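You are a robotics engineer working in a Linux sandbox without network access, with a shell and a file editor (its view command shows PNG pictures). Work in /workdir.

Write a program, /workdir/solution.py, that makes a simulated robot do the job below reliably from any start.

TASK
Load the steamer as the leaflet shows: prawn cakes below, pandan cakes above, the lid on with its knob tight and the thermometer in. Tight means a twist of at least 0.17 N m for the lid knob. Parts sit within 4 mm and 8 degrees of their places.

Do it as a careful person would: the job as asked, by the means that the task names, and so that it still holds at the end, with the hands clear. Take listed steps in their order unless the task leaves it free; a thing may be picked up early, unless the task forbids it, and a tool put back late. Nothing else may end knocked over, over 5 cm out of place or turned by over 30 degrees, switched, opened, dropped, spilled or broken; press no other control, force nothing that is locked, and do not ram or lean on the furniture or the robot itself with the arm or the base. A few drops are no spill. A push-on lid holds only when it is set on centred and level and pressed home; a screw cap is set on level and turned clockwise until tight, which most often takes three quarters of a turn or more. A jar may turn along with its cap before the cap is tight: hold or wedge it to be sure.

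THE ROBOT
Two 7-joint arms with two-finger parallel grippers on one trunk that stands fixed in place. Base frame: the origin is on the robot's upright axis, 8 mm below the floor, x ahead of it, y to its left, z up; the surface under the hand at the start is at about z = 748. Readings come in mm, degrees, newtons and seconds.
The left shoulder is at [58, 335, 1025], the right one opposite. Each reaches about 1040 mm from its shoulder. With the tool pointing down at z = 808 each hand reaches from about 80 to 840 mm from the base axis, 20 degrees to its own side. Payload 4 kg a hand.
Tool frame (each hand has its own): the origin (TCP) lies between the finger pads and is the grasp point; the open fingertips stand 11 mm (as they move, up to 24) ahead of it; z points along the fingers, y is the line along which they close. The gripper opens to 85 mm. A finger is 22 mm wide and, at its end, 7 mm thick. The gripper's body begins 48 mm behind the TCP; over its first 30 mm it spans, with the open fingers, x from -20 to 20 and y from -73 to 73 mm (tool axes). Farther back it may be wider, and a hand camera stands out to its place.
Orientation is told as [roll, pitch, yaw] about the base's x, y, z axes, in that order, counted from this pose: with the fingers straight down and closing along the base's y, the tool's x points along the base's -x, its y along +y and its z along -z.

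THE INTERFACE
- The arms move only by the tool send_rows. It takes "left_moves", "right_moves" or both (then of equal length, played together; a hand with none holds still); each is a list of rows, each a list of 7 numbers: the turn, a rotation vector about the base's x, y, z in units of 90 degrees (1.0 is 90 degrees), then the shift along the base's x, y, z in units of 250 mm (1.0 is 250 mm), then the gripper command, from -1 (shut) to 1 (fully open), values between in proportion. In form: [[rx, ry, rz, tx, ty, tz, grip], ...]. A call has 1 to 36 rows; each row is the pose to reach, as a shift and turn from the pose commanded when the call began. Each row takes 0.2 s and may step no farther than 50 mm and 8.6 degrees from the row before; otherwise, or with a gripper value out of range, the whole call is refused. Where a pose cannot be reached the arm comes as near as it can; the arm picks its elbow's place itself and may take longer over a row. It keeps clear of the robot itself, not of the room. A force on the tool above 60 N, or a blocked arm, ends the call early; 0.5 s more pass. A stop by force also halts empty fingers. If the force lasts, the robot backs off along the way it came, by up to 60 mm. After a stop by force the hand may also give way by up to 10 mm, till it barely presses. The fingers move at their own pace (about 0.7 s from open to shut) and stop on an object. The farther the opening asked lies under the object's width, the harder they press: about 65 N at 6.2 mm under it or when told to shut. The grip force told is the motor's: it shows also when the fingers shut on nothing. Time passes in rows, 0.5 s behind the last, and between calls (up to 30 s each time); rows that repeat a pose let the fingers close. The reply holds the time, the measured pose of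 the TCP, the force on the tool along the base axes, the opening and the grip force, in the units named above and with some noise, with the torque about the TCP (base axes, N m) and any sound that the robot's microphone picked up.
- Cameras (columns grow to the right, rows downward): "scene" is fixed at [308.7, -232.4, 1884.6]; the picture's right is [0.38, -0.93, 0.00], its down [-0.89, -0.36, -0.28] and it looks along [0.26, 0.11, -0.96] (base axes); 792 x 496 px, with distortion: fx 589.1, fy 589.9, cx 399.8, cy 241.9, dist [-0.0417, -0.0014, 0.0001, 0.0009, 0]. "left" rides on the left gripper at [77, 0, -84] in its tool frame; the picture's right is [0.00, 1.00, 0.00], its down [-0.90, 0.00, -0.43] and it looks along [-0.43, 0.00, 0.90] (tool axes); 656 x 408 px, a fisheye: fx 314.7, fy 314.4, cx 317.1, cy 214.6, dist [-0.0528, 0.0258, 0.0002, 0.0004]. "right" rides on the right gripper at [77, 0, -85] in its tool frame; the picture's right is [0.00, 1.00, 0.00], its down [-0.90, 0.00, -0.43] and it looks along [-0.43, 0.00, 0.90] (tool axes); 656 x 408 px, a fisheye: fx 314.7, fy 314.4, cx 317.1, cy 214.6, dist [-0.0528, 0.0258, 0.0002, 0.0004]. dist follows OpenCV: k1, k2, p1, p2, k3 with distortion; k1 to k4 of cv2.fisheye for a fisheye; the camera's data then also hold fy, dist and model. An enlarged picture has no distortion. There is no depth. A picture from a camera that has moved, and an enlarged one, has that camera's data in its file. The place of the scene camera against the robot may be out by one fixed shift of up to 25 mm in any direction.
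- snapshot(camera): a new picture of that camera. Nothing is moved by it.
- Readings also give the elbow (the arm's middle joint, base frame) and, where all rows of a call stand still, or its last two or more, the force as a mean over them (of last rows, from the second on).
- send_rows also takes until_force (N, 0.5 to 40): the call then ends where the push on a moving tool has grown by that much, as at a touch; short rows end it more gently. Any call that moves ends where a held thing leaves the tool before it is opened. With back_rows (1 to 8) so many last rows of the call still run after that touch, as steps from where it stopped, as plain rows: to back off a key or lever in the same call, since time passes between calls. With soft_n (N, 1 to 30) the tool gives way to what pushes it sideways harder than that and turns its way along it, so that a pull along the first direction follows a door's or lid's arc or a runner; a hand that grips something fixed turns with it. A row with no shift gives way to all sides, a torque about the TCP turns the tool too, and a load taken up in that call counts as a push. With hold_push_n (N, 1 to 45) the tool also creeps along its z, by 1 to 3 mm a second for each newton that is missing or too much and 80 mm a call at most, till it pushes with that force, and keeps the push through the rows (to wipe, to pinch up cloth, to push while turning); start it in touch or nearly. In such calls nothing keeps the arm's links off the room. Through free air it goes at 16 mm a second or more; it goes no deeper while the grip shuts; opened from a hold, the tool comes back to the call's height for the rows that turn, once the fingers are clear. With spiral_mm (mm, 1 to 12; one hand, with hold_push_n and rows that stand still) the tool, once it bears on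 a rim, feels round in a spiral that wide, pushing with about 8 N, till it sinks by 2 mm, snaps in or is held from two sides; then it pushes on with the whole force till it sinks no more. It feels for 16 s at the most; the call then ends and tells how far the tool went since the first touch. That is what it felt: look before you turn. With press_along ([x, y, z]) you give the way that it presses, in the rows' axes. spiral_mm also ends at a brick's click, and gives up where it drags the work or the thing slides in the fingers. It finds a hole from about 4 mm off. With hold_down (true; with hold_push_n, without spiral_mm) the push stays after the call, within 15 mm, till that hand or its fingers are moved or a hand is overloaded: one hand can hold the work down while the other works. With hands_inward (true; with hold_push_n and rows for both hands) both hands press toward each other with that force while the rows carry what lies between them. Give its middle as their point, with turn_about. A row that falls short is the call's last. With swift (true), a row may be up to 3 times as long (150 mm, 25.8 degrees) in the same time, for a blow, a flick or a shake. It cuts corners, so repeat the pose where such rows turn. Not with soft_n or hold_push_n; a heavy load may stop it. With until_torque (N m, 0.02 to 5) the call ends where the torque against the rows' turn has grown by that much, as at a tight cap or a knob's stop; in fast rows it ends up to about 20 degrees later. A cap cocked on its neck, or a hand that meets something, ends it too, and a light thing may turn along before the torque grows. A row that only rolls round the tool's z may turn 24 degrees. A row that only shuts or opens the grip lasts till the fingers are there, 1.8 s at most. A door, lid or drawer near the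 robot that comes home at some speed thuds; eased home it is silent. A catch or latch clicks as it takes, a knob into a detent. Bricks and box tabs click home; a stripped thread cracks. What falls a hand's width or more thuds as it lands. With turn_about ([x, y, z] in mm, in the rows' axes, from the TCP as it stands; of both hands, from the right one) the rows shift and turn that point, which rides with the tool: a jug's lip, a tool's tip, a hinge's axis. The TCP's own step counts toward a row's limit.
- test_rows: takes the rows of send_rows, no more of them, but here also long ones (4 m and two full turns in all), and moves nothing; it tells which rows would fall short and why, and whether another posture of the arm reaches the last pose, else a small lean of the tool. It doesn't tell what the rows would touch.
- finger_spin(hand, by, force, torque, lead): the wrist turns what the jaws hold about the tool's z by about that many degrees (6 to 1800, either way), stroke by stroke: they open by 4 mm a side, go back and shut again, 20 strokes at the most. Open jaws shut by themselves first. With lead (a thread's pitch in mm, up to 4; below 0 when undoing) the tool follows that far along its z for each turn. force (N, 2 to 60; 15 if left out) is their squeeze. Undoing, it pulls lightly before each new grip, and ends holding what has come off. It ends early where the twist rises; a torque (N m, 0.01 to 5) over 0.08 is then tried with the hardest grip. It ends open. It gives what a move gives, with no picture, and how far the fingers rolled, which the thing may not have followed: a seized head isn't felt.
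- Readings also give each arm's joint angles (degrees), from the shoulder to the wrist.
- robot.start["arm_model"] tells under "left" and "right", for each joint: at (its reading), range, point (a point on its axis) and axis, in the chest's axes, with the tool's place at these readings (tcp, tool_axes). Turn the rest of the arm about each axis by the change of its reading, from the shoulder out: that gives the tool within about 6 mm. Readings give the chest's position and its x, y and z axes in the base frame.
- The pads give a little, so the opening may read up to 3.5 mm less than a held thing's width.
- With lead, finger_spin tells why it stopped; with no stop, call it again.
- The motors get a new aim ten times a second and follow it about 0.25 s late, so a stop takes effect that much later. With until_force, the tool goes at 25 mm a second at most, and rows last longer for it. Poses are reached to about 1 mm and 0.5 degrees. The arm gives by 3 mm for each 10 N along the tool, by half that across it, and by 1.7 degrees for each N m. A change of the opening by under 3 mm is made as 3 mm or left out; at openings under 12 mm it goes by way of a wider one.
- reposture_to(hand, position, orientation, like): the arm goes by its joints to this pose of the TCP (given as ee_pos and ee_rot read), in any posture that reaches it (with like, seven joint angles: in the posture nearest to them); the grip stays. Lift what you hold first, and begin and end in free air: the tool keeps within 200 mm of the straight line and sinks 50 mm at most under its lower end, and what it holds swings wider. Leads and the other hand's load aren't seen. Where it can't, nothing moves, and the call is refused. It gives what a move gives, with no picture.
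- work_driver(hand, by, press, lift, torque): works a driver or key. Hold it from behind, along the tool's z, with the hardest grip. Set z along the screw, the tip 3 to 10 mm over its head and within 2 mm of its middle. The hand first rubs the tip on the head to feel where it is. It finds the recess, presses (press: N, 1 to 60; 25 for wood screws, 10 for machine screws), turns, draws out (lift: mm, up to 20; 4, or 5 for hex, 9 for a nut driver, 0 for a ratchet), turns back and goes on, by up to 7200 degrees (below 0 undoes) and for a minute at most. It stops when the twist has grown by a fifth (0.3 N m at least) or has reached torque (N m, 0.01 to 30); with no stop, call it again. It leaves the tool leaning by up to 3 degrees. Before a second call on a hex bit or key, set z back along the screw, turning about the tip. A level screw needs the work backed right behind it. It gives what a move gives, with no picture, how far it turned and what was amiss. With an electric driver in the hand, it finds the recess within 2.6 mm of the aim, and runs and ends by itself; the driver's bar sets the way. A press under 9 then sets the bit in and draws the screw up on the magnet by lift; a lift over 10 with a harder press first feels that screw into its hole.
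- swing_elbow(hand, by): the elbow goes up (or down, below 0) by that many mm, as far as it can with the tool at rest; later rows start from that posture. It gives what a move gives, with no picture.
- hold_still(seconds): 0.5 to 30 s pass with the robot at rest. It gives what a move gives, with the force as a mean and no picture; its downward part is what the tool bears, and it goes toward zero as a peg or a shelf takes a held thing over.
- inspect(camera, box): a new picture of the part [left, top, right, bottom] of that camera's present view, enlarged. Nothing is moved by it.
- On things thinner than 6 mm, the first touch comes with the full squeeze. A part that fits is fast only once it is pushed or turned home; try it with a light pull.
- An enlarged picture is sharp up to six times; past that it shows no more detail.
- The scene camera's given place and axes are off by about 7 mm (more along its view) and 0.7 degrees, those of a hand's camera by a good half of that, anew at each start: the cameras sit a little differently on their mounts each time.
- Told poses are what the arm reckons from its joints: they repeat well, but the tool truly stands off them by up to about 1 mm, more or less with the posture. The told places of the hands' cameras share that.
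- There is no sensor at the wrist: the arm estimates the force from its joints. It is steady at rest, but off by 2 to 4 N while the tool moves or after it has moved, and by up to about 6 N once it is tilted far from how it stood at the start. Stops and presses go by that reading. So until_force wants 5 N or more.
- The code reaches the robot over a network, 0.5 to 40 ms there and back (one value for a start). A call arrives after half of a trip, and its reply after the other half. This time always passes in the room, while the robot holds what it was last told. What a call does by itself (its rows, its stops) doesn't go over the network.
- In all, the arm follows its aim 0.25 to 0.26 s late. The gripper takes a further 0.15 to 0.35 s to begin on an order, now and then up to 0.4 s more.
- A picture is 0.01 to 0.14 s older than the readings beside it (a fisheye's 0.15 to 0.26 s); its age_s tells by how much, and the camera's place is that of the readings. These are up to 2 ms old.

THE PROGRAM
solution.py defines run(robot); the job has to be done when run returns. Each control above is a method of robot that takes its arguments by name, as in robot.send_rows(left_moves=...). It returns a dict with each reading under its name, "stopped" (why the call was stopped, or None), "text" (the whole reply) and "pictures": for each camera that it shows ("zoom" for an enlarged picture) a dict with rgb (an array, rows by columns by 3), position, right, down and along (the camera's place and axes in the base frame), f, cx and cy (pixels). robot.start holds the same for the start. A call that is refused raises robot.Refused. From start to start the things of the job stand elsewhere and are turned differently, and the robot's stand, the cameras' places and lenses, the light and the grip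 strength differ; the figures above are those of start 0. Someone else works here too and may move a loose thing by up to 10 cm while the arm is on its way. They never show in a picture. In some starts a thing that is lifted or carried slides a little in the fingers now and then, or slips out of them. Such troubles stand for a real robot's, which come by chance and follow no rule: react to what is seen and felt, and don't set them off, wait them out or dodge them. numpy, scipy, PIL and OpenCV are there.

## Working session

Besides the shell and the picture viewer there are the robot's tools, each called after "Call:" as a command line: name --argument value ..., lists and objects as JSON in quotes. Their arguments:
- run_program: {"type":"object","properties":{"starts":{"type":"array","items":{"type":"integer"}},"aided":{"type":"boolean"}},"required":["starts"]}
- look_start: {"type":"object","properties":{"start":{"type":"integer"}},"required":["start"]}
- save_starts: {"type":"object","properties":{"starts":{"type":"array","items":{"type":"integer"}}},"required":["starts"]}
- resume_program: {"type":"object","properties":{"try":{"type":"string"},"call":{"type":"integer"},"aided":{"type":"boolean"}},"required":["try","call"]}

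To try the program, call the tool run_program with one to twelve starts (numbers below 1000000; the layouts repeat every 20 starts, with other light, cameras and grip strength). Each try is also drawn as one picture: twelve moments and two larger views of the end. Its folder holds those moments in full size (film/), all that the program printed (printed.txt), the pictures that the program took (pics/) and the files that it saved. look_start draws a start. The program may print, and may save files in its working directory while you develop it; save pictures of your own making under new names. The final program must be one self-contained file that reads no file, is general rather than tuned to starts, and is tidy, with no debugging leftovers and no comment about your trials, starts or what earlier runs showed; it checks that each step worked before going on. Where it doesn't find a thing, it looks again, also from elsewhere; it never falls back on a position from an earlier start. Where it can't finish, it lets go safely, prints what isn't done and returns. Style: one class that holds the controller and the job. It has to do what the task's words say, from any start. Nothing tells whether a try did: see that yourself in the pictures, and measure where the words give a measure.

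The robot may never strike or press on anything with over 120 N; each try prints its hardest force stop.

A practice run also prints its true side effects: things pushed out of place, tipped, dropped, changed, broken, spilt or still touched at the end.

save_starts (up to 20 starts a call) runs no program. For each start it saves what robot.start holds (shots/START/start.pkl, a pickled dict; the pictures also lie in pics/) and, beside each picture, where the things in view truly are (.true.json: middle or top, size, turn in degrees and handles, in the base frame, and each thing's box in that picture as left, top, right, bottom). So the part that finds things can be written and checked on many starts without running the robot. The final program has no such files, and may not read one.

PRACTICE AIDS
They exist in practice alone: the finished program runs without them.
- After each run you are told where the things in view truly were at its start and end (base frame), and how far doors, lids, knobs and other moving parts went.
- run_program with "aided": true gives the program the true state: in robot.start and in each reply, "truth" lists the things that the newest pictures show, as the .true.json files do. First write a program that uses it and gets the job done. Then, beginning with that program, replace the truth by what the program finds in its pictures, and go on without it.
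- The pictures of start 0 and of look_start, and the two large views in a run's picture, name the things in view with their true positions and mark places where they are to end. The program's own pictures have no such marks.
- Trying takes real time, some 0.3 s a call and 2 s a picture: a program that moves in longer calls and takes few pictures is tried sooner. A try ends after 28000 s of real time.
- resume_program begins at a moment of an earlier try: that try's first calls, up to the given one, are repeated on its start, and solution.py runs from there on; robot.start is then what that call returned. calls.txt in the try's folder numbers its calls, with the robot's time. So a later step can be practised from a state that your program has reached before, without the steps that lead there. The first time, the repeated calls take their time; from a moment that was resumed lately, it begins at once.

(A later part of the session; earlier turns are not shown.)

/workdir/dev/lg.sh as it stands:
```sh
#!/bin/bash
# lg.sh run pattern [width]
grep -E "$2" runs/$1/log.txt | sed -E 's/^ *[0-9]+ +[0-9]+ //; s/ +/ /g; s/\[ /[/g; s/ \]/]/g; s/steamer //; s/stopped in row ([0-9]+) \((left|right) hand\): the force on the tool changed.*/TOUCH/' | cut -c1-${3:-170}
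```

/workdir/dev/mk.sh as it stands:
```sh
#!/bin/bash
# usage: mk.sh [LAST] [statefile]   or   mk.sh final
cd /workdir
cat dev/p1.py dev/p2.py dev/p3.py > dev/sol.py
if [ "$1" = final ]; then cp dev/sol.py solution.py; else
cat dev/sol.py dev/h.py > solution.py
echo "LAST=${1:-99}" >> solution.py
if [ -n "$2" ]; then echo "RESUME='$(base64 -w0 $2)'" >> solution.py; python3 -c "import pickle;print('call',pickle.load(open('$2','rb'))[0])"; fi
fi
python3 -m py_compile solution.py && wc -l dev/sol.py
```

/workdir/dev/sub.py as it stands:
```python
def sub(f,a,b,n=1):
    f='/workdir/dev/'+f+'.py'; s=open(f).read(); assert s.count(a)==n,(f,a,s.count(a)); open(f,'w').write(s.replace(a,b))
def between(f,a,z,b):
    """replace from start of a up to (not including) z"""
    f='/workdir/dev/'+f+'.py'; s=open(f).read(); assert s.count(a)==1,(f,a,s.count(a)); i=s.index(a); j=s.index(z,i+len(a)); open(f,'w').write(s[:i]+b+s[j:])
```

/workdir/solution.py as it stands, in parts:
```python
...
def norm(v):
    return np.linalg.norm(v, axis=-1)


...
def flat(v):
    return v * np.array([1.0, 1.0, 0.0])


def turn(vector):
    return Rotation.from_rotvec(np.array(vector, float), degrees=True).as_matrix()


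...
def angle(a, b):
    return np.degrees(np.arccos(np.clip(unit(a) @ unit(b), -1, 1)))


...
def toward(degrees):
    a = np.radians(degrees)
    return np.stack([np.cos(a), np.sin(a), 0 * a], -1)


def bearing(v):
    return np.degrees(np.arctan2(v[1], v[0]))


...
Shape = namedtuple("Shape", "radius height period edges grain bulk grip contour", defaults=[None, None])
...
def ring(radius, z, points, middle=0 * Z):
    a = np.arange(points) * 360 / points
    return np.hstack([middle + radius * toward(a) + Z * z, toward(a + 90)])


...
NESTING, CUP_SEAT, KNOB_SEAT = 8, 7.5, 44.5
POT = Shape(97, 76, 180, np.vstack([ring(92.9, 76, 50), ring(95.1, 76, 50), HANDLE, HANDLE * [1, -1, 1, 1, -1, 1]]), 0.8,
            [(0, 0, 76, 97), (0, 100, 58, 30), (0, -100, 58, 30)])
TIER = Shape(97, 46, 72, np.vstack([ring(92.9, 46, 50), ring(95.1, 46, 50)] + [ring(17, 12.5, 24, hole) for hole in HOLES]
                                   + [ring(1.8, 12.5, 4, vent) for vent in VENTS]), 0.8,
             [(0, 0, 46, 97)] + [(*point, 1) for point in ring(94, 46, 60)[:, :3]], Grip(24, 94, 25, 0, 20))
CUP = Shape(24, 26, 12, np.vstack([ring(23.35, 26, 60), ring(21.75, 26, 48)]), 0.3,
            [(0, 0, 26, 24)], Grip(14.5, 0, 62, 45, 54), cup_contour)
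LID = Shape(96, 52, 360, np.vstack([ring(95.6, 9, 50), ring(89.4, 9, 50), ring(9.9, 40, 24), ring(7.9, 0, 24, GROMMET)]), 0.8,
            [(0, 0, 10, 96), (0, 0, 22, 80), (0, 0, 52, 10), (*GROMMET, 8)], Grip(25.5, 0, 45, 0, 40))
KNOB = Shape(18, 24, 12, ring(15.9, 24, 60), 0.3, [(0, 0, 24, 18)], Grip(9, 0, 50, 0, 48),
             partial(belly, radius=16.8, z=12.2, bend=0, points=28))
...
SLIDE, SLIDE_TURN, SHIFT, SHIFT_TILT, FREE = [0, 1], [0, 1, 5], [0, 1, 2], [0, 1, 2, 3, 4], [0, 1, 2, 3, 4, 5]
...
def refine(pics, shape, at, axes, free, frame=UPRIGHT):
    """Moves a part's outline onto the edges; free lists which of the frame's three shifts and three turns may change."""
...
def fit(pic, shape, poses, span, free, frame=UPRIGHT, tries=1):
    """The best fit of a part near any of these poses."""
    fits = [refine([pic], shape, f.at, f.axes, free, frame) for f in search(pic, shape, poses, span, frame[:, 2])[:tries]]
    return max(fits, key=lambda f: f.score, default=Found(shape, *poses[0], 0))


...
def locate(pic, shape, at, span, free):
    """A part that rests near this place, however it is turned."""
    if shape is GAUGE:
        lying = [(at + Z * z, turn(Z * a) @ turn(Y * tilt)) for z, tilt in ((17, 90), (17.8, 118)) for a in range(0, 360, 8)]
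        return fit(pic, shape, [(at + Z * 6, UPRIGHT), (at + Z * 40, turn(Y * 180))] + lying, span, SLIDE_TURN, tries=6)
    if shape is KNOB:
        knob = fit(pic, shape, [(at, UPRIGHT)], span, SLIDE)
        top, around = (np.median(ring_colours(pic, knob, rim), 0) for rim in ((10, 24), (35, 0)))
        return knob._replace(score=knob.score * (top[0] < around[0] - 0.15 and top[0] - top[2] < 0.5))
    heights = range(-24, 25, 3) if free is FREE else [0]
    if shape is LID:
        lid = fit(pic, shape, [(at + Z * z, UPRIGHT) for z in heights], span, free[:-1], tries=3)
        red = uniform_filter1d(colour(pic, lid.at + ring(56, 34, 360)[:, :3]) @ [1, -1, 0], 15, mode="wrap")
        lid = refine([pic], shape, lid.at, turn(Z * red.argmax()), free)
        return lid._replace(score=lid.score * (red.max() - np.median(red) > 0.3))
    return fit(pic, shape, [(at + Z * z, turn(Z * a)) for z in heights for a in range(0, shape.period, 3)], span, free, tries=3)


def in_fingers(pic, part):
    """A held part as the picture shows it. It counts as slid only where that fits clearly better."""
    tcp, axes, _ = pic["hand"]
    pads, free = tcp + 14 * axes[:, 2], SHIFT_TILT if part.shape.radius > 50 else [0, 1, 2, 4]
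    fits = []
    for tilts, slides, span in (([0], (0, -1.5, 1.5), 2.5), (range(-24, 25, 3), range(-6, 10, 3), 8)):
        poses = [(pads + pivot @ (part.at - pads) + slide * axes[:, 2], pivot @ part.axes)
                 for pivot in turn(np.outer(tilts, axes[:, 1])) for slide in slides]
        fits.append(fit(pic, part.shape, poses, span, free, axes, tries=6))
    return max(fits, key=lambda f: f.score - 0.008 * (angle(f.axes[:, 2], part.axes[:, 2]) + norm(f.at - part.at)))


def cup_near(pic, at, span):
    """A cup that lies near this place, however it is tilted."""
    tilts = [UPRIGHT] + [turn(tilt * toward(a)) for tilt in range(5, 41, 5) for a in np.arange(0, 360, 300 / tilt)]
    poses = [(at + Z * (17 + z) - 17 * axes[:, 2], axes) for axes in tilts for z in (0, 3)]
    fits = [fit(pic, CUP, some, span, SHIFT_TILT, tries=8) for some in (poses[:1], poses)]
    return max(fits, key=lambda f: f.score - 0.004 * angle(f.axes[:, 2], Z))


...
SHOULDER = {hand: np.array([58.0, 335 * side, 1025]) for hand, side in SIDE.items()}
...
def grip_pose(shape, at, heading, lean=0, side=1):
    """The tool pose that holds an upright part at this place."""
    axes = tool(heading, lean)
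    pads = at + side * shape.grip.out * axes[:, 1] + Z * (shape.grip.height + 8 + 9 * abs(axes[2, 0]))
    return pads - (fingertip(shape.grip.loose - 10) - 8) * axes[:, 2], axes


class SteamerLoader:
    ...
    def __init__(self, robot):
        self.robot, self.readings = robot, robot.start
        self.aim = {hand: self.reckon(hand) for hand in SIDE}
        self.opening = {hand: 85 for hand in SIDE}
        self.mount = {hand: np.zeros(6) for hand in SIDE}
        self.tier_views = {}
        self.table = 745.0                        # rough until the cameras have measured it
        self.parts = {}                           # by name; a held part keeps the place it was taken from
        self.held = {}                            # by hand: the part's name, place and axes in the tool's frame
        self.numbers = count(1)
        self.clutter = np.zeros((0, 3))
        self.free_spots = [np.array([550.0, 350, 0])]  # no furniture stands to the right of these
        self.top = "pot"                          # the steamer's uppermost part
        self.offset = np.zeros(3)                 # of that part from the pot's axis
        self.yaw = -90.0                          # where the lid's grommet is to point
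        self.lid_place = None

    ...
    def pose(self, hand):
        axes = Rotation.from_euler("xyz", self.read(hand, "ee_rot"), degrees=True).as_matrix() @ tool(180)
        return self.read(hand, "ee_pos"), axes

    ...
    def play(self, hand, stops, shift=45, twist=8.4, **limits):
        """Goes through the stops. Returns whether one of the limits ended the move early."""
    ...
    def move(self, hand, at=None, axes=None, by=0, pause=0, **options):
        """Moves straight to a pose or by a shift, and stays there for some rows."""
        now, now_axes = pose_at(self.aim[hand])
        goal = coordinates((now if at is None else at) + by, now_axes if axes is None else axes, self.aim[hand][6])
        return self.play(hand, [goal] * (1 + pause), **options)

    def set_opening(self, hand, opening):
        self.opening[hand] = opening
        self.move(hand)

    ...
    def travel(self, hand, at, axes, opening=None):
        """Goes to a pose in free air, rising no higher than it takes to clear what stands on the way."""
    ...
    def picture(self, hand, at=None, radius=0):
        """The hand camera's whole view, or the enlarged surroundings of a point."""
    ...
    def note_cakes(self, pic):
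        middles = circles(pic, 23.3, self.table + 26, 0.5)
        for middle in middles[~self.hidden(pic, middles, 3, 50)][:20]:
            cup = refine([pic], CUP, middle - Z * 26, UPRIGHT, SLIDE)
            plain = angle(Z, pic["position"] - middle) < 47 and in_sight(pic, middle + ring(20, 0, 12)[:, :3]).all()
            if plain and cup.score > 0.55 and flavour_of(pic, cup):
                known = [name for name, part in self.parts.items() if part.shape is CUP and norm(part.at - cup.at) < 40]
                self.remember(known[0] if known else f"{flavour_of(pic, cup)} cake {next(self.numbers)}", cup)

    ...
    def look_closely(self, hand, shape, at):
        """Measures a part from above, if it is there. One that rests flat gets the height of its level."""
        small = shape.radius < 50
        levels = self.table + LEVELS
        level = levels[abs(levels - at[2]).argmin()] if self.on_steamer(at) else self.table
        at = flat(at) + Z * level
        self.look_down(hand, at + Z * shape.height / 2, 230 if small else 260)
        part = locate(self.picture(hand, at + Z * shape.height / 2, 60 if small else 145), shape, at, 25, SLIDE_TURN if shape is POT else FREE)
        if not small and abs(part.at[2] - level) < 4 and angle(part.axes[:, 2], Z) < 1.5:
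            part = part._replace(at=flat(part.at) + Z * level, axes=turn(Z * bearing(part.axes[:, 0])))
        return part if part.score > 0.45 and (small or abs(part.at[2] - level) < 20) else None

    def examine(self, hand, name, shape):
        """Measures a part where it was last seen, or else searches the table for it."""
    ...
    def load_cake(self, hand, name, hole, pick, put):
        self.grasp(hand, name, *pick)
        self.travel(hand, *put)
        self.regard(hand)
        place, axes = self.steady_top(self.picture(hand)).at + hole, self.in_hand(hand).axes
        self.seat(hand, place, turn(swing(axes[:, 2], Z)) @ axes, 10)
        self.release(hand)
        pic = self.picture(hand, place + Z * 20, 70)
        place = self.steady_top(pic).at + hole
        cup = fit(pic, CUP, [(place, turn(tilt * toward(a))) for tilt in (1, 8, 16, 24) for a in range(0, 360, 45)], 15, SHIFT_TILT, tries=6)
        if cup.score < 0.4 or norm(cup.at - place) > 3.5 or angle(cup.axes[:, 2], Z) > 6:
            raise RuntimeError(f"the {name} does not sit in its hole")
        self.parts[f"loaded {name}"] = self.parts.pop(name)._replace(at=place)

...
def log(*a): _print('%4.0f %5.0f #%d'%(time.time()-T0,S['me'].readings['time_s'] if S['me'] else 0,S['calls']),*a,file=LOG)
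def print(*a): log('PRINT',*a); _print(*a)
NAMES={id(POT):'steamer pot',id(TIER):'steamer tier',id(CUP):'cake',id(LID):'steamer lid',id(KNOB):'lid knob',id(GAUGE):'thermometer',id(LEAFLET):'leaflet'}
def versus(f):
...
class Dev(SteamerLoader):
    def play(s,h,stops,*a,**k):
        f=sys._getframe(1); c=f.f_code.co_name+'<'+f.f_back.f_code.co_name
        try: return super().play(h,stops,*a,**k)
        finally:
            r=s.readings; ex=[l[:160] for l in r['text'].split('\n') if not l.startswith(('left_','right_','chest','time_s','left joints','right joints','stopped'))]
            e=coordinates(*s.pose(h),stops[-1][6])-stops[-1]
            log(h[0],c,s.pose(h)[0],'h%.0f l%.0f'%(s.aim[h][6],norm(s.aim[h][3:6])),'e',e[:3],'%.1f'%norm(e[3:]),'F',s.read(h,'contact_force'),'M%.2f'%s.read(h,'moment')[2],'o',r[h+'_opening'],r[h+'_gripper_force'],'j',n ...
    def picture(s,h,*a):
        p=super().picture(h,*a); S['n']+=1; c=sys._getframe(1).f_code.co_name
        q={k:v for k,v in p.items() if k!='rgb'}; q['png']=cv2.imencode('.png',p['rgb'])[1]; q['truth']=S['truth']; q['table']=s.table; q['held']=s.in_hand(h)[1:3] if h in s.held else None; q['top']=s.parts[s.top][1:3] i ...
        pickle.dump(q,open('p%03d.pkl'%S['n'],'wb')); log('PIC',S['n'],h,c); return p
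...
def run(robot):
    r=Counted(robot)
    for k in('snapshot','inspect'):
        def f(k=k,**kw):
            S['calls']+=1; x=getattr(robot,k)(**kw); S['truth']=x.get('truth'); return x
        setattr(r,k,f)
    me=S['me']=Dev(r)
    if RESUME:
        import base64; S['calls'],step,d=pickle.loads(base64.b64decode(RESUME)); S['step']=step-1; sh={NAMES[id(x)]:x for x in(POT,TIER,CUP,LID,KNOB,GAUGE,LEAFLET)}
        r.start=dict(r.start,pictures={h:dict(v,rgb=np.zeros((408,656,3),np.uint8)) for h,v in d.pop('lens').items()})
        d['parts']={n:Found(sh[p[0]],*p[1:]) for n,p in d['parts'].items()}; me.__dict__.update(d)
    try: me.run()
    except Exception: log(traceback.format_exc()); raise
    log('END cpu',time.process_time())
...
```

```bash
cd /workdir && dev/lg.sh 020_start14 "unwind|STEP|closely st|examine" 160 | head -22; sed -n '/STEP 11/,$p' runs/020_start2/log.txt > runs/tmp/log.txt;  dev/lg.sh tmp . 170 | grep -v "PIC\|TRACE" | sed -E 's/move<//' | head -52;  grep STEP runs/020_start2/log.txt | tail -4; tail -1 runs/020_start2/log.txt
```

```text
#0 STEP 0 view_tier
#1 l travel<unwind [519.7 300.2 1109.9] h-180 l0 e [-0.3 0.2 -0.1] 0.1 F [-0.2 0.5 1.1] M-0.09 o 85.1 0.2 j [142 -42 90 71 44 104 141] 
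#3 l travel<unwind [423.3 339.6 1062.9] h0 l0 e [-1.3 0.1 0.1] 0.4 F [-0.8 -0.3 -0.2] M-0.13 o 85.1 0.1 j [5 8 7 95 -1 77 2] 
#7 locate examine tier [650.6 -95.9 745.] yaw 58.7 tilt 0.0 score 0.62 ERR [5.6 11.1 14.] yaw -0.3 ttilt 0
#7 locate examine tier [625.5 320.3 745.] yaw 20.2 tilt 0.0 score 0.60 ERR [6.5 -4.7 14.] yaw 0.2 ttilt 0
#7 locate examine tier [580.1 101.1 745.] yaw 49.5 tilt 0.0 score 0.21 ERR [-64.9 208.1 14.] yaw -9.5 ttilt 0
#9 locate look_closely tier [620.3 327.1 731.4] yaw 19.9 tilt 0.3 score 0.97 ERR [1.3 1.9 0.4] yaw -0.1 ttilt 0
#17 STEP 1 view_tier
#20 locate examine tier [572.3 108.8 745.] yaw 48.4 tilt 0.0 score 0.35 ERR [-46.7 -216.2 14.] yaw 28.4 ttilt 0
#20 locate examine tier [642. -110. 745.] yaw 58.8 tilt 0.0 score 0.40 ERR [-3. -3. 14.] yaw -0.2 ttilt 0
#22 locate look_closely tier [642.1 -104.8 723.2] yaw 58.8 tilt 0.3 score 0.97 ERR [-3. 2.3 -7.8] yaw -0.2 ttilt 0
#24 locate examine tier [907.8 -112. 745.] yaw 34.3 tilt 0.0 score 0.15 ERR [262.8 -5. 14.] yaw -24.7 ttilt 0
#26 locate examine tier [638.9 -146.9 745.] yaw 40.8 tilt 0.0 score 0.30 ERR [-6.1 -39.9 14.] yaw -18.2 ttilt 0
#26 locate examine tier [510.5 -381.4 745.] yaw 53.7 tilt 0.0 score 0.13 ERR [-134.5 -274.4 14.] yaw -5.3 ttilt 0
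#28 locate look_closely tier [631.4 -133.2 740.3] yaw 17.9 tilt 5.3 score 0.19 ERR [-12. -24.7 9.2] yaw 30.9 ttilt 0
#30 locate examine tier [567.6 107.8 745.] yaw 49.3 tilt 0.0 score 0.24 ERR [-51.4 -217.2 14.] yaw 29.3 ttilt 0
#30 locate examine tier [637.2 -106. 745.] yaw 59.1 tilt 0.0 score 0.39 ERR [-7.8 1. 14.] yaw 0.1 ttilt 0
#32 locate look_closely tier [642. -104. 723.4] yaw 58.8 tilt 0.2 score 0.98 ERR [-3. 3.1 -7.6] yaw -0.2 ttilt 0
#40 locate examine tier [642.2 -111.3 745.] yaw 59.2 tilt 0.0 score 0.41 ERR [-2.8 -4.3 14.] yaw 0.2 ttilt 0
#40 locate examine tier [506.8 -345. 745.] yaw 5.6 tilt 0.0 score 0.14 ERR [-138.2 -238. 14.] yaw 18.6 ttilt 0
#42 locate look_closely tier [642.2 -104.3 723.4] yaw 58.8 tilt 0.3 score 0.97 ERR [-2.8 2.8 -7.6] yaw -0.2 ttilt 0
#44 locate examine tier [568.2 105. 745.] yaw 71.4 tilt 0.0 score 0.31 ERR [-76.8 212. 14.] yaw 12.4 ttilt 0
#476 STEP 11 insert_gauge
#477 r travel<look_down [485. -59. 1053.9] h-30 l25 e [-0.4 -0.1 0.1] 0.4 F [-1.6 0.5 -3.2] M0.03 o 85.3 0.0 j [52 22 8 83 23 70 -82] 
#478 locate look_closely lid [512.4 -75.1 877.2] yaw -84.5 tilt 3.0 score 0.75 ERR [-1.8 1.5 1.2] yaw 2.5 ttilt 0
#479 fit insert_gauge thermometer [519. -137.2 919.] yaw 0.0 tilt 0.0 score 0.10 ERR [-205. 321.8 162.] yaw 0.0 ttilt 62
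#480 r travel<look_down [609.6 -244.8 1013.3] h9 l25 e [0.1 0.2 -0.5] 0.2 F [-3. -2.8 -1.8] M0.22 o 85.3 0.0 j [0 20 -12 95 6 41 -4] 
#481 locate examine thermometer [710.8 -455.6 750.3] yaw 167.3 tilt 62.0 score 0.71 ERR [-0.2 0.5 1.3] yaw 0.0 ttilt 62
#481 locate examine thermometer [644. -519.2 749.5] yaw -179.4 tilt 90.0 score 0.62 ERR [-95. -60.3 7.5] yaw 0.0 ttilt 62
#481 locate examine thermometer [634. -198.3 749.5] yaw 126.7 tilt 90.0 score 0.35 ERR [-99. 272.7 7.5] yaw 0.0 ttilt 62
#481 locate examine thermometer [682.7 -229.2 749.5] yaw 1.6 tilt 90.0 score 0.50 ERR [-26.3 230.2 7.5] yaw 0.0 ttilt 62
#481 locate examine thermometer [585.4 -282.5 749.5] yaw -73.6 tilt 90.0 score 0.46 ERR [-134.3 162.1 7.5] yaw 0.0 ttilt 62
#481 locate examine thermometer [904.1 -748.2 750.3] yaw 2.2 tilt 62.0 score 0.35 ERR [166.8 -289.7 1.3] yaw 0.0 ttilt 62
#481 locate examine thermometer [742. -743.6 750.3] yaw -146.3 tilt 62.0 score 0.60 ERR [29. -277.3 1.3] yaw 0.0 ttilt 62
#481 locate examine thermometer [538.2 -186.6 749.5] yaw -88.5 tilt 90.0 score 0.32 ERR [-185.4 257.4 7.5] yaw 0.0 ttilt 62
#481 locate examine thermometer [714.8 -315.7 750.3] yaw -11.1 tilt 62.0 score 0.26 ERR [-22.1 145.8 1.3] yaw 0.0 ttilt 62
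#481 locate examine thermometer [588.2 -170.3 750.3] yaw 119.4 tilt 62.0 score 0.46 ERR [-129.3 277.1 1.3] yaw 0.0 ttilt 62
#481 locate examine thermometer [927.8 -228.3 749.5] yaw -87.8 tilt 90.0 score 0.71 ERR [204.4 215.7 7.5] yaw 0.0 ttilt 62
#481 locate examine thermometer [483.4 -316.7 749.5] yaw -68.8 tilt 90.0 score 0.31 ERR [-235.2 128.3 7.5] yaw 0.0 ttilt 62
#482 r travel<look_down [870.7 -272.3 853.6] h37 l45 e [0.3 -0.7 0.1] 0.2 F [-2.4 -2.5 -0.9] M0.12 o 85.3 0.5 j [-22 67 -38 58 2 29 50] 
#483 locate look_closely thermometer [934.2 -230.8 749.5] yaw -96.1 tilt 90.0 score 0.21 ERR [208.6 213.2 7.5] yaw 0.0 ttilt 62
#484 r travel<look_down [679. -449.6 871.7] h-10 l25 e [-0.1 0.1 -0.1] 0.5 F [-0.5 -0.2 -2.7] M0.01 o 85.3 0.1 j [-11 38 0 92 -1 25 2] 
#485 locate look_closely thermometer [711.2 -454.9 750.3] yaw 167.1 tilt 62.0 score 0.83 ERR [0.1 1.1 1.3] yaw 0.0 ttilt 62
#487 r travel<grasp [706.4 -465. 810.6] h-19 l11 e [0.3 0.2 -0.6] 0.6 F [-1.5 -0.5 -1.4] M0.12 o 52.1 0.0 j [-18 59 -4 55 -8 65 2] 
#488 fit grasp thermometer [712. -454.8 750.3] yaw -35.9 tilt 62.0 score 0.62 ERR [1. 1.6 1.3] yaw 0.0 ttilt 62
#489 r grasp [708.4 -461.8 793.3] h-19 l11 e [0. 0.3 -0.3] 0.7 F [-3.2 -0.5 -2.8] M-0.02 o 52.1 0.1 j [-18 60 -4 55 -8 63 2] 
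#490 r grasp [710.7 -457. 764.1] h-19 l11 e [-0.2 0.1 0.] 0.6 F [-2. -1. -2.7] M0.05 o 52.1 0.0 j [-18 63 -4 56 -8 60 2] 
#491 r set_opening [710.7 -456.9 764.2] h-19 l11 e [-0.2 0.2 0.1] 0.6 F [-2. -1.1 -2.7] M0.05 o 33.5 54.7 j [-18 63 -4 56 -8 60 2] 
#492 r grasp [710.6 -456.5 787.7] h-19 l11 e [-0.3 0.6 -0.4] 0.6 F [-1.4 -1.7 -3.1] M0.05 o 33.5 55.1 j [-18 61 -4 55 -8 62 1] 
#493 r travel<insert_gauge [512.2 -118.6 970.9] h107 l60 e [-0. 0. -0.] 0.7 F [-1.5 0.3 -3.7] M0.07 o 33.5 54.6 j [51 51 -1 71 47 98 46] 
#494 fit regard thermometer [516.3 -131.5 964.] yaw 108.4 tilt 0.6 score 0.71 ERR [-0.8 0.3 0.] yaw 0.0 ttilt 1
#495 fit steady_top lid [512.5 -71.8 877.2] yaw -84.5 tilt 3.0 score 0.15 ERR [-1.8 4.8 1.2] yaw 2.5 ttilt 0
#495 PRINT Setback: the is not where it was
#496 l let_go [519.3 330.1 1002.6] h0 l0 e [-0.7 0.3 0.1] 0.4 F [-1.3 1.1 -0.8] M0.02 o 13.5 0.1 j [1 23 1 86 -1 71 1] 
#497 r travel<put_back [709.5 -462.6 793.1] h-30 l31 e [0.1 -0.2 -0.1] 0.5 F [-2.4 -2.1 -2.3] M-0.01 o 33.5 54.2 j [-32 64 -15 58 -20 60 6] 
#498 r put_back [708.9 -462.1 763.2] h-30 l31 e [-0.5 0.3 4.] 0.5 F [-1.6 -2.3 -2.] M0.21 o 33.5 54.9 j [-32 66 -15 59 -20 58 7] TOUCH
#499 r set_opening [709.1 -462.6 764.2] h-30 l31 e [0.2 -0.5 1.] 0.1 F [-2.3 -2.4 0.3] M0.19 o 48.1 0.1 j [-32 66 -15 58 -20 58 7] 
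#500 r release [709. -462.1 799.3] h-30 l31 e [0.1 0. 0.1] 0.1 F [-2.3 -3.1 -2.3] M0.05 o 48.1 0.6 j [-32 63 -15 58 -20 61 5] 
#501 r travel<look_down [512.4 -107.6 1053.1] h90 l25 e [0.1 -0.5 -0.7] 0.4 F [-3.4 -2.3 -2.7] M-0.08 o 84.8 0.1 j [-18 29 -48 82 -2 67 66] 
#502 locate look_closely lid [512.8 -75.5 876.9] yaw -87.0 tilt 1.7 score 0.78 ERR [-0.6 1.2 0.9] yaw 0.0 ttilt 0
#503 fit insert_gauge thermometer [510.4 -136.6 916.7] yaw 0.0 tilt 0.0 score 0.11 ERR [-215.6 318.4 159.7] yaw 0.0 ttilt 62
#504 r travel<look_down [680.2 -449.2 871.3] h-10 l25 e [0.4 -0.6 -0.5] 0.3 F [-1.8 0.5 -2.8] M0.09 o 84.8 0.2 j [-13 38 -3 92 4 25 -2] 
#505 locate look_closely thermometer [714.3 -449.2 750.3] yaw 155.9 tilt 62.0 score 0.83 ERR [0.4 0.4 1.3] yaw 0.0 ttilt 62
#507 r travel<grasp [696.7 -432. 807.4] h-16 l24 e [0.7 -0.1 0.] 0.3 F [0.7 -2.2 -3.6] M-0.01 o 52.1 0.0 j [6 49 14 84 11 30 -24] 
#508 fit grasp thermometer [715.1 -449. 750.3] yaw 0.3 tilt 62.0 score 0.80 ERR [1.2 0.6 1.3] yaw 0.0 ttilt 62
#509 r grasp [702.5 -437. 790.3] h-16 l24 e [0.5 -0.3 -0.6] 0.3 F [-2.1 1. -3.1] M0.04 o 52.1 0.1 j [5 51 14 83 11 29 -24] 
#510 r grasp [711.3 -445.5 763.] h-16 l24 e [0.5 -0.5 -0.5] 0.3 F [-2. -0.8 -3.2] M0.09 o 52.1 0.0 j [4 55 13 82 11 27 -24] 
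#511 r set_opening [711.5 -445.4 763.1] h-16 l24 e [0.7 -0.4 -0.4] 0.3 F [-1.8 -0.9 -3.] M0.09 o 33.5 55.2 j [4 55 13 82 11 27 -24] 
#512 r grasp [711.5 -445.3 787.3] h-16 l24 e [0.7 -0.3 -0.2] 0.3 F [0.3 -0.1 -5.5] M-0.15 o 33.5 55.2 j [4 52 13 81 11 30 -23] 
#513 r travel<insert_gauge [516.4 -121.1 973.2] h84 l40 e [0.1 0.1 -0.4] 0.1 F [-2.1 -0.3 -4.1] M0.12 o 33.5 54.6 j [39 50 -4 55 30 105 42] 
#514 fit regard thermometer [514.9 -131.2 963.4] yaw 84.0 tilt 0.1 score 0.68 ERR [-0. 0.8 -0.6] yaw 0.0 ttilt 0
#515 fit steady_top lid [512.5 -72.9 876.9] yaw -87.0 tilt 1.7 score 0.43 ERR [-0.8 3.8 0.9] yaw 0.0 ttilt 0
#516 r seat [516.8 -117.8 963.1] h84 l40 e [0.3 -0. -0.2] 0.2 F [-2.4 2.9 -3.9] M0.30 o 33.5 54.9 j [39 51 -4 55 30 104 41] 
#517 r seat [516.8 -119.5 951.] h84 l41 e [0.3 -1.7 23.7] 0.5 F [-2.3 -2.6 -2.7] M0.21 o 33.5 54.6 j [39 52 -4 56 30 103 40] TOUCH
 435   496 #311 STEP 8 set_knob
 536   589 #377 STEP 9 tighten
1524   776 #456 STEP 10 straighten_lid
1576   816 #476 STEP 11 insert_gauge
1690   926 #550 END cpu 38.742779932
```

```bash
cd /workdir && python3 - <<'E'
import sys; sys.path.insert(0,'dev')
from sub import *
sub('p1','''KNOB = Shape(''','''KNOBBED_LID = LID._replace(edges=np.vstack([LID.edges[LID.edges[:, 2] < 40], ring(15.9, 66, 36)]), bulk=LID.bulk + [(0, 0, 69, 18)])
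KNOB = Shape(''')
sub('p2','''    if shape is LID:
''','''    if shape is LID or shape is KNOBBED_LID:
''')
sub('p2','range(-24, 25, 3), range(-6, 10, 3), 8)','range(-15, 16, 3), range(-6, 10, 3), 8)')
sub('p3','self.table = 745.0','self.table = 740.0')
sub('p3','(small or abs(part.at[2] - level) < 20)','(small or abs(part.at[2] - level) < 30)')
sub('p3','''        cup = fit(pic, CUP, [(place, turn(tilt * toward(a))) for tilt in (1, 8, 16, 24) for a in range(0, 360, 45)], 15, SHIFT_TILT, tries=6)
        if cup.score < 0.4 or norm(cup.at - place) > 3.5 or angle(cup.axes[:, 2], Z) > 6:''','''        cup = cup_near(pic, place, 9)
        if cup.score < 0.4 or norm(flat(cup.at - place)) > 4 or angle(cup.axes[:, 2], Z) > 5:''')
sub('p3','''                known = [name''','''                known = [name''')
sub('p3','''            cup = refine([pic], CUP, middle - Z * 26, UPRIGHT, SLIDE)''','''            cup = fit(pic, CUP, [(middle - Z * 26, UPRIGHT)], 3, SLIDE)''')
sub('h',"id(LID):'steamer lid',","id(LID):'steamer lid',id(KNOBBED_LID):'steamer lid',")
sub('h',"if not l.startswith(('left_',","if not l.startswith(('stops so','left_',")
sub('h',"for x in(POT,TIER,CUP,LID,","for x in(POT,TIER,CUP,KNOBBED_LID,LID,")
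E
cat > dev/x1.py <<'E'

def tr(s,h,tag):
    s.robot.snapshot(camera='scene'); T=S['truth']; s.picture(h); T={(t['name'],tuple(t['centre'])):t for t in T+S['truth']}.values()
    log('TRUTH',tag,' | '.join('%s %s %d'%(t['name'][-4:],[int(v) for v in t['centre']],t['yaw']) for t in sorted(T,key=lambda t:t['centre'][2]) if t['name'] in('steamer pot','steamer tier','steamer lid','lid knob')))
def tighten(s):
    h='right'; lid=s.examine(h,'lid',KNOBBED_LID); ahead=bearing(lid.at-SHOULDER[h])
    def at(a,t): return grip_pose(KNOB,lid.at+Z*(KNOB_SEAT-min(t/360,4)),a)
    def roll(a,z,tw=23.5):
        g=s.aim[h].copy(); g[6]=a; g[2]+=z; s.play(h,[g],twist=tw)
    p,ax=at(ahead+100,0); s.travel(h,p+Z*22,ax,48); s.move(h,p,until_force=10); tr(s,h,'start')
    for k in range(7):
        if k: roll(ahead+100,0)
        s.set_opening(h,0); s.move(h,at(0,200*k)[0]-Z*4,shift=4); roll(ahead-100,0); s.move(h,at(0,200*k+200)[0]); s.set_opening(h,44)
        if k in(0,3,6): tr(s,h,'stroke%d'%k)
    roll(-10,0); s.set_opening(h,0); z=at(0,1440)[0]; s.move(h,z-Z*4)
    for a in(-40,-50,-60): roll(a,0,4); tr(s,h,'soft')
    a=-60
    for d in(12,20,27):
        s.move(h,z-Z*d,shift=3)
        for _ in range(2): a-=6; roll(a,0,2)
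        tr(s,h,'hard%d'%d)
    s.move(h,by=Z*(s.pose(h)[0][2]-s.aim[h][2]),shift=6); tr(s,h,'unloaded')
    roll(a+30,0,3); tr(s,h,'back'); s.set_opening(h,48); s.move(h,by=Z*40); tr(s,h,'open'); return True
Dev.tighten=tighten; Dev.fill=lambda s,f: True
E
dev/mk.sh 10; cat dev/x1.py >> solution.py
```

```text
1171 dev/sol.py
```

Call:
run_program --starts '[0,3,4,14]' --aided true

```text
start 0: the program ran to its end; ended at 344 s after 231 calls; force stops 0; side effects: none; picture: runs/021_start0/film.png
truly, at the start (base frame, mm): steamer pot middle [639.0, -21.0, 786.0], turned -94.0 degrees; steamer tier middle [719.0, 184.0, 771.0], turned -94.0 degrees; prawn rice cake middle [496.0, 289.0, 761.0], turned -134.0 degrees; prawn rice cake middle [708.0, 337.0, 761.0], turned -176.0 degrees; prawn rice cake middle [522.0, 420.0, 761.0], turned -156.0 degrees; prawn rice cake middle [577.0, 265.0, 761.0], turned -107.0 degrees; prawn rice cake middle [611.0, 401.0, 761.0], turned 155.0 degrees; steamer tier middle [696.0, -263.0, 771.0], turned -105.0 degrees; pandan rice cake middle [461.0, 48.0, 761.0], turned 47.0 degrees; pandan rice cake middle [538.0, 166.0, 761.0], turned -63.0 degrees; pandan rice cake middle [459.0, 141.0, 761.0], turned 2.0 degrees; pandan rice cake middle [453.0, -232.0, 761.0], turned -107.0 degrees; pandan rice cake middle [536.0, -274.0, 761.0], turned 101.0 degrees; steamer lid middle [522.0, -504.0, 774.0], turned 101.0 degrees; thermometer middle [791.0, -480.0, 769.0], turned -79.0 degrees; lid knob middle [748.0, -431.0, 760.0], turned 15.0 degrees
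truly, at the end (base frame, mm): steamer pot middle [640.0, -20.0, 786.0], turned -94.0 degrees; steamer tier middle [641.0, -20.0, 839.0], turned -96.0 degrees; prawn rice cake middle [496.0, 289.0, 761.0], turned -134.0 degrees; prawn rice cake middle [708.0, 337.0, 761.0], turned -176.0 degrees; prawn rice cake middle [522.0, 420.0, 761.0], turned -156.0 degrees; prawn rice cake middle [577.0, 265.0, 761.0], turned -107.0 degrees; prawn rice cake middle [611.0, 401.0, 761.0], turned 155.0 degrees; steamer tier middle [639.0, -21.0, 877.0], turned -98.0 degrees; pandan rice cake middle [461.0, 48.0, 761.0], turned 47.0 degrees; pandan rice cake middle [538.0, 166.0, 761.0], turned -63.0 degrees; pandan rice cake middle [459.0, 141.0, 761.0], turned 2.0 degrees; pandan rice cake middle [453.0, -232.0, 761.0], turned -107.0 degrees; pandan rice cake middle [536.0, -274.0, 761.0], turned 101.0 degrees; steamer lid middle [638.0, -22.0, 918.0], turned -94.0 degrees; thermometer middle [791.0, -480.0, 769.0], turned -79.0 degrees; lid knob middle [638.0, -22.0, 944.0], turned 43.0 degrees
The steamer is loaded.

start 3: the program ran to its end; ended at 367 s after 242 calls; force stops 0; side effects: none; picture: runs/021_start3/film.png
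truly, at the start (base frame, mm): steamer pot middle [469.0, -3.0, 775.0], turned -87.0 degrees; steamer tier middle [538.0, 226.0, 760.0], turned -90.0 degrees; prawn rice cake middle [514.0, 403.0, 750.0], turned 6.0 degrees; prawn rice cake middle [380.0, 198.0, 750.0], turned 169.0 degrees; prawn rice cake middle [376.0, 477.0, 750.0], turned -29.0 degrees; prawn rice cake middle [341.0, 374.0, 750.0], turned 132.0 degrees; prawn rice cake middle [589.0, 377.0, 750.0], turned 4.0 degrees; steamer tier middle [538.0, -240.0, 760.0], turned -92.0 degrees; pandan rice cake middle [432.0, 383.0, 750.0], turned 56.0 degrees; pandan rice cake middle [291.0, 151.0, 750.0], turned 0.0 degrees; pandan rice cake middle [357.0, 279.0, 750.0], turned -161.0 degrees; pandan rice cake middle [336.0, -176.0, 750.0], turned 165.0 degrees; pandan rice cake middle [389.0, -251.0, 750.0], turned 0.0 degrees; steamer lid middle [380.0, -391.0, 763.0], turned -92.0 degrees; thermometer middle [365.0, -572.0, 758.0], turned 39.0 degrees; lid knob middle [713.0, -335.0, 749.0], turned -74.0 degrees
truly, at the end (base frame, mm): steamer pot middle [473.0, -2.0, 775.0], turned -97.0 degrees; steamer tier middle [472.0, -2.0, 828.0], turned -98.0 degrees; prawn rice cake middle [514.0, 403.0, 750.0], turned 6.0 degrees; prawn rice cake middle [380.0, 198.0, 750.0], turned 169.0 degrees; prawn rice cake middle [376.0, 477.0, 750.0], turned -29.0 degrees; prawn rice cake middle [341.0, 374.0, 750.0], turned 132.0 degrees; prawn rice cake middle [589.0, 377.0, 750.0], turned 4.0 degrees; steamer tier middle [471.0, -4.0, 866.0], turned -98.0 degrees; pandan rice cake middle [432.0, 383.0, 750.0], turned 56.0 degrees; pandan rice cake middle [291.0, 151.0, 750.0], turned 0.0 degrees; pandan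 rice cake middle [357.0, 279.0, 750.0], turned -161.0 degrees; pandan rice cake middle [336.0, -176.0, 750.0], turned 165.0 degrees; pandan rice cake middle [389.0, -251.0, 750.0], turned 0.0 degrees; steamer lid middle [470.0, -6.0, 907.0], turned -96.0 degrees; thermometer middle [365.0, -572.0, 758.0], turned 39.0 degrees; lid knob middle [470.0, -6.0, 933.0], turned 41.0 degrees
The steamer is loaded.

start 4: the program ran to its end; ended at 420 s after 289 calls; force stops 0; side effects: none; picture: runs/021_start4/film.png
truly, at the start (base frame, mm): steamer pot middle [565.0, -29.0, 774.0], turned -85.0 degrees; steamer tier middle [619.0, 203.0, 759.0], turned -89.0 degrees; prawn rice cake middle [545.0, 348.0, 749.0], turned 143.0 degrees; prawn rice cake middle [389.0, 277.0, 749.0], turned 83.0 degrees; prawn rice cake middle [431.0, 384.0, 749.0], turned 76.0 degrees; prawn rice cake middle [462.0, 304.0, 749.0], turned -83.0 degrees; prawn rice cake middle [662.0, 376.0, 749.0], turned 111.0 degrees; steamer tier middle [626.0, -254.0, 759.0], turned -87.0 degrees; pandan rice cake middle [392.0, 143.0, 749.0], turned -56.0 degrees; pandan rice cake middle [379.0, 11.0, 749.0], turned 103.0 degrees; pandan rice cake middle [460.0, 223.0, 749.0], turned -88.0 degrees; pandan rice cake middle [384.0, -138.0, 749.0], turned 106.0 degrees; pandan rice cake middle [405.0, -233.0, 749.0], turned -103.0 degrees; steamer lid middle [485.0, -501.0, 762.0], turned 176.0 degrees; thermometer middle [496.0, -205.0, 757.0], turned -65.0 degrees; lid knob middle [643.0, -396.0, 748.0], turned -69.0 degrees
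truly, at the end (base frame, mm): steamer pot middle [566.0, -29.0, 774.0], turned -85.0 degrees; steamer tier middle [567.0, -28.0, 827.0], turned -83.0 degrees; prawn rice cake middle [545.0, 348.0, 749.0], turned 143.0 degrees; prawn rice cake middle [389.0, 277.0, 749.0], turned 83.0 degrees; prawn rice cake middle [431.0, 384.0, 749.0], turned 76.0 degrees; prawn rice cake middle [462.0, 304.0, 749.0], turned -83.0 degrees; prawn rice cake middle [662.0, 376.0, 749.0], turned 111.0 degrees; steamer tier middle [565.0, -27.0, 865.0], turned -100.0 degrees; pandan rice cake middle [392.0, 143.0, 749.0], turned -56.0 degrees; pandan rice cake middle [379.0, 11.0, 749.0], turned 103.0 degrees; pandan rice cake middle [460.0, 223.0, 749.0], turned -88.0 degrees; pandan rice cake middle [384.0, -138.0, 749.0], turned 106.0 degrees; pandan rice cake middle [405.0, -233.0, 749.0], turned -103.0 degrees; steamer lid middle [566.0, -28.0, 906.0], turned -99.0 degrees; thermometer middle [496.0, -205.0, 757.0], turned -65.0 degrees; lid knob middle [566.0, -28.0, 932.0], turned 12.0 degrees
The steamer is loaded.

start 14: the program ran to its end; ended at 356 s after 234 calls; force stops 0; side effects: none; picture: runs/021_start14/film.png
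truly, at the start (base frame, mm): steamer pot middle [575.0, 102.0, 769.0], turned -84.0 degrees; steamer tier middle [619.0, 325.0, 754.0], turned 92.0 degrees; prawn rice cake middle [368.0, 564.0, 744.0], turned 77.0 degrees; prawn rice cake middle [373.0, 384.0, 744.0], turned -93.0 degrees; prawn rice cake middle [587.0, 483.0, 744.0], turned 110.0 degrees; prawn rice cake middle [455.0, 404.0, 744.0], turned -68.0 degrees; prawn rice cake middle [474.0, 524.0, 744.0], turned -81.0 degrees; steamer tier middle [645.0, -107.0, 754.0], turned -85.0 degrees; pandan rice cake middle [448.0, 257.0, 744.0], turned -81.0 degrees; pandan rice cake middle [358.0, 175.0, 744.0], turned 127.0 degrees; pandan rice cake middle [471.0, 332.0, 744.0], turned -85.0 degrees; pandan rice cake middle [453.0, -81.0, 744.0], turned -87.0 degrees; pandan rice cake middle [421.0, -175.0, 744.0], turned -4.0 degrees; steamer lid middle [506.0, -341.0, 757.0], turned 12.0 degrees; thermometer middle [503.0, -186.0, 741.0], turned 153.0 degrees; lid knob middle [801.0, -309.0, 743.0], turned 111.0 degrees
truly, at the end (base frame, mm): steamer pot middle [575.0, 102.0, 769.0], turned -84.0 degrees; steamer tier middle [576.0, 103.0, 822.0], turned 61.0 degrees; prawn rice cake middle [368.0, 564.0, 744.0], turned 77.0 degrees; prawn rice cake middle [373.0, 384.0, 744.0], turned -93.0 degrees; prawn rice cake middle [587.0, 483.0, 744.0], turned 110.0 degrees; prawn rice cake middle [455.0, 404.0, 744.0], turned -68.0 degrees; prawn rice cake middle [474.0, 524.0, 744.0], turned -81.0 degrees; steamer tier middle [574.0, 103.0, 860.0], turned -122.0 degrees; pandan rice cake middle [448.0, 257.0, 744.0], turned -81.0 degrees; pandan rice cake middle [358.0, 175.0, 744.0], turned 127.0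 degrees; pandan rice cake middle [471.0, 332.0, 744.0], turned -85.0 degrees; pandan rice cake middle [453.0, -81.0, 744.0], turned -87.0 degrees; pandan rice cake middle [421.0, -175.0, 744.0], turned -4.0 degrees; steamer lid middle [573.0, 103.0, 901.0], turned -98.0 degrees; thermometer middle [503.0, -186.0, 741.0], turned 153.0 degrees; lid knob middle [573.0, 103.0, 927.0], turned 168.0 degrees
The steamer is loaded.
```

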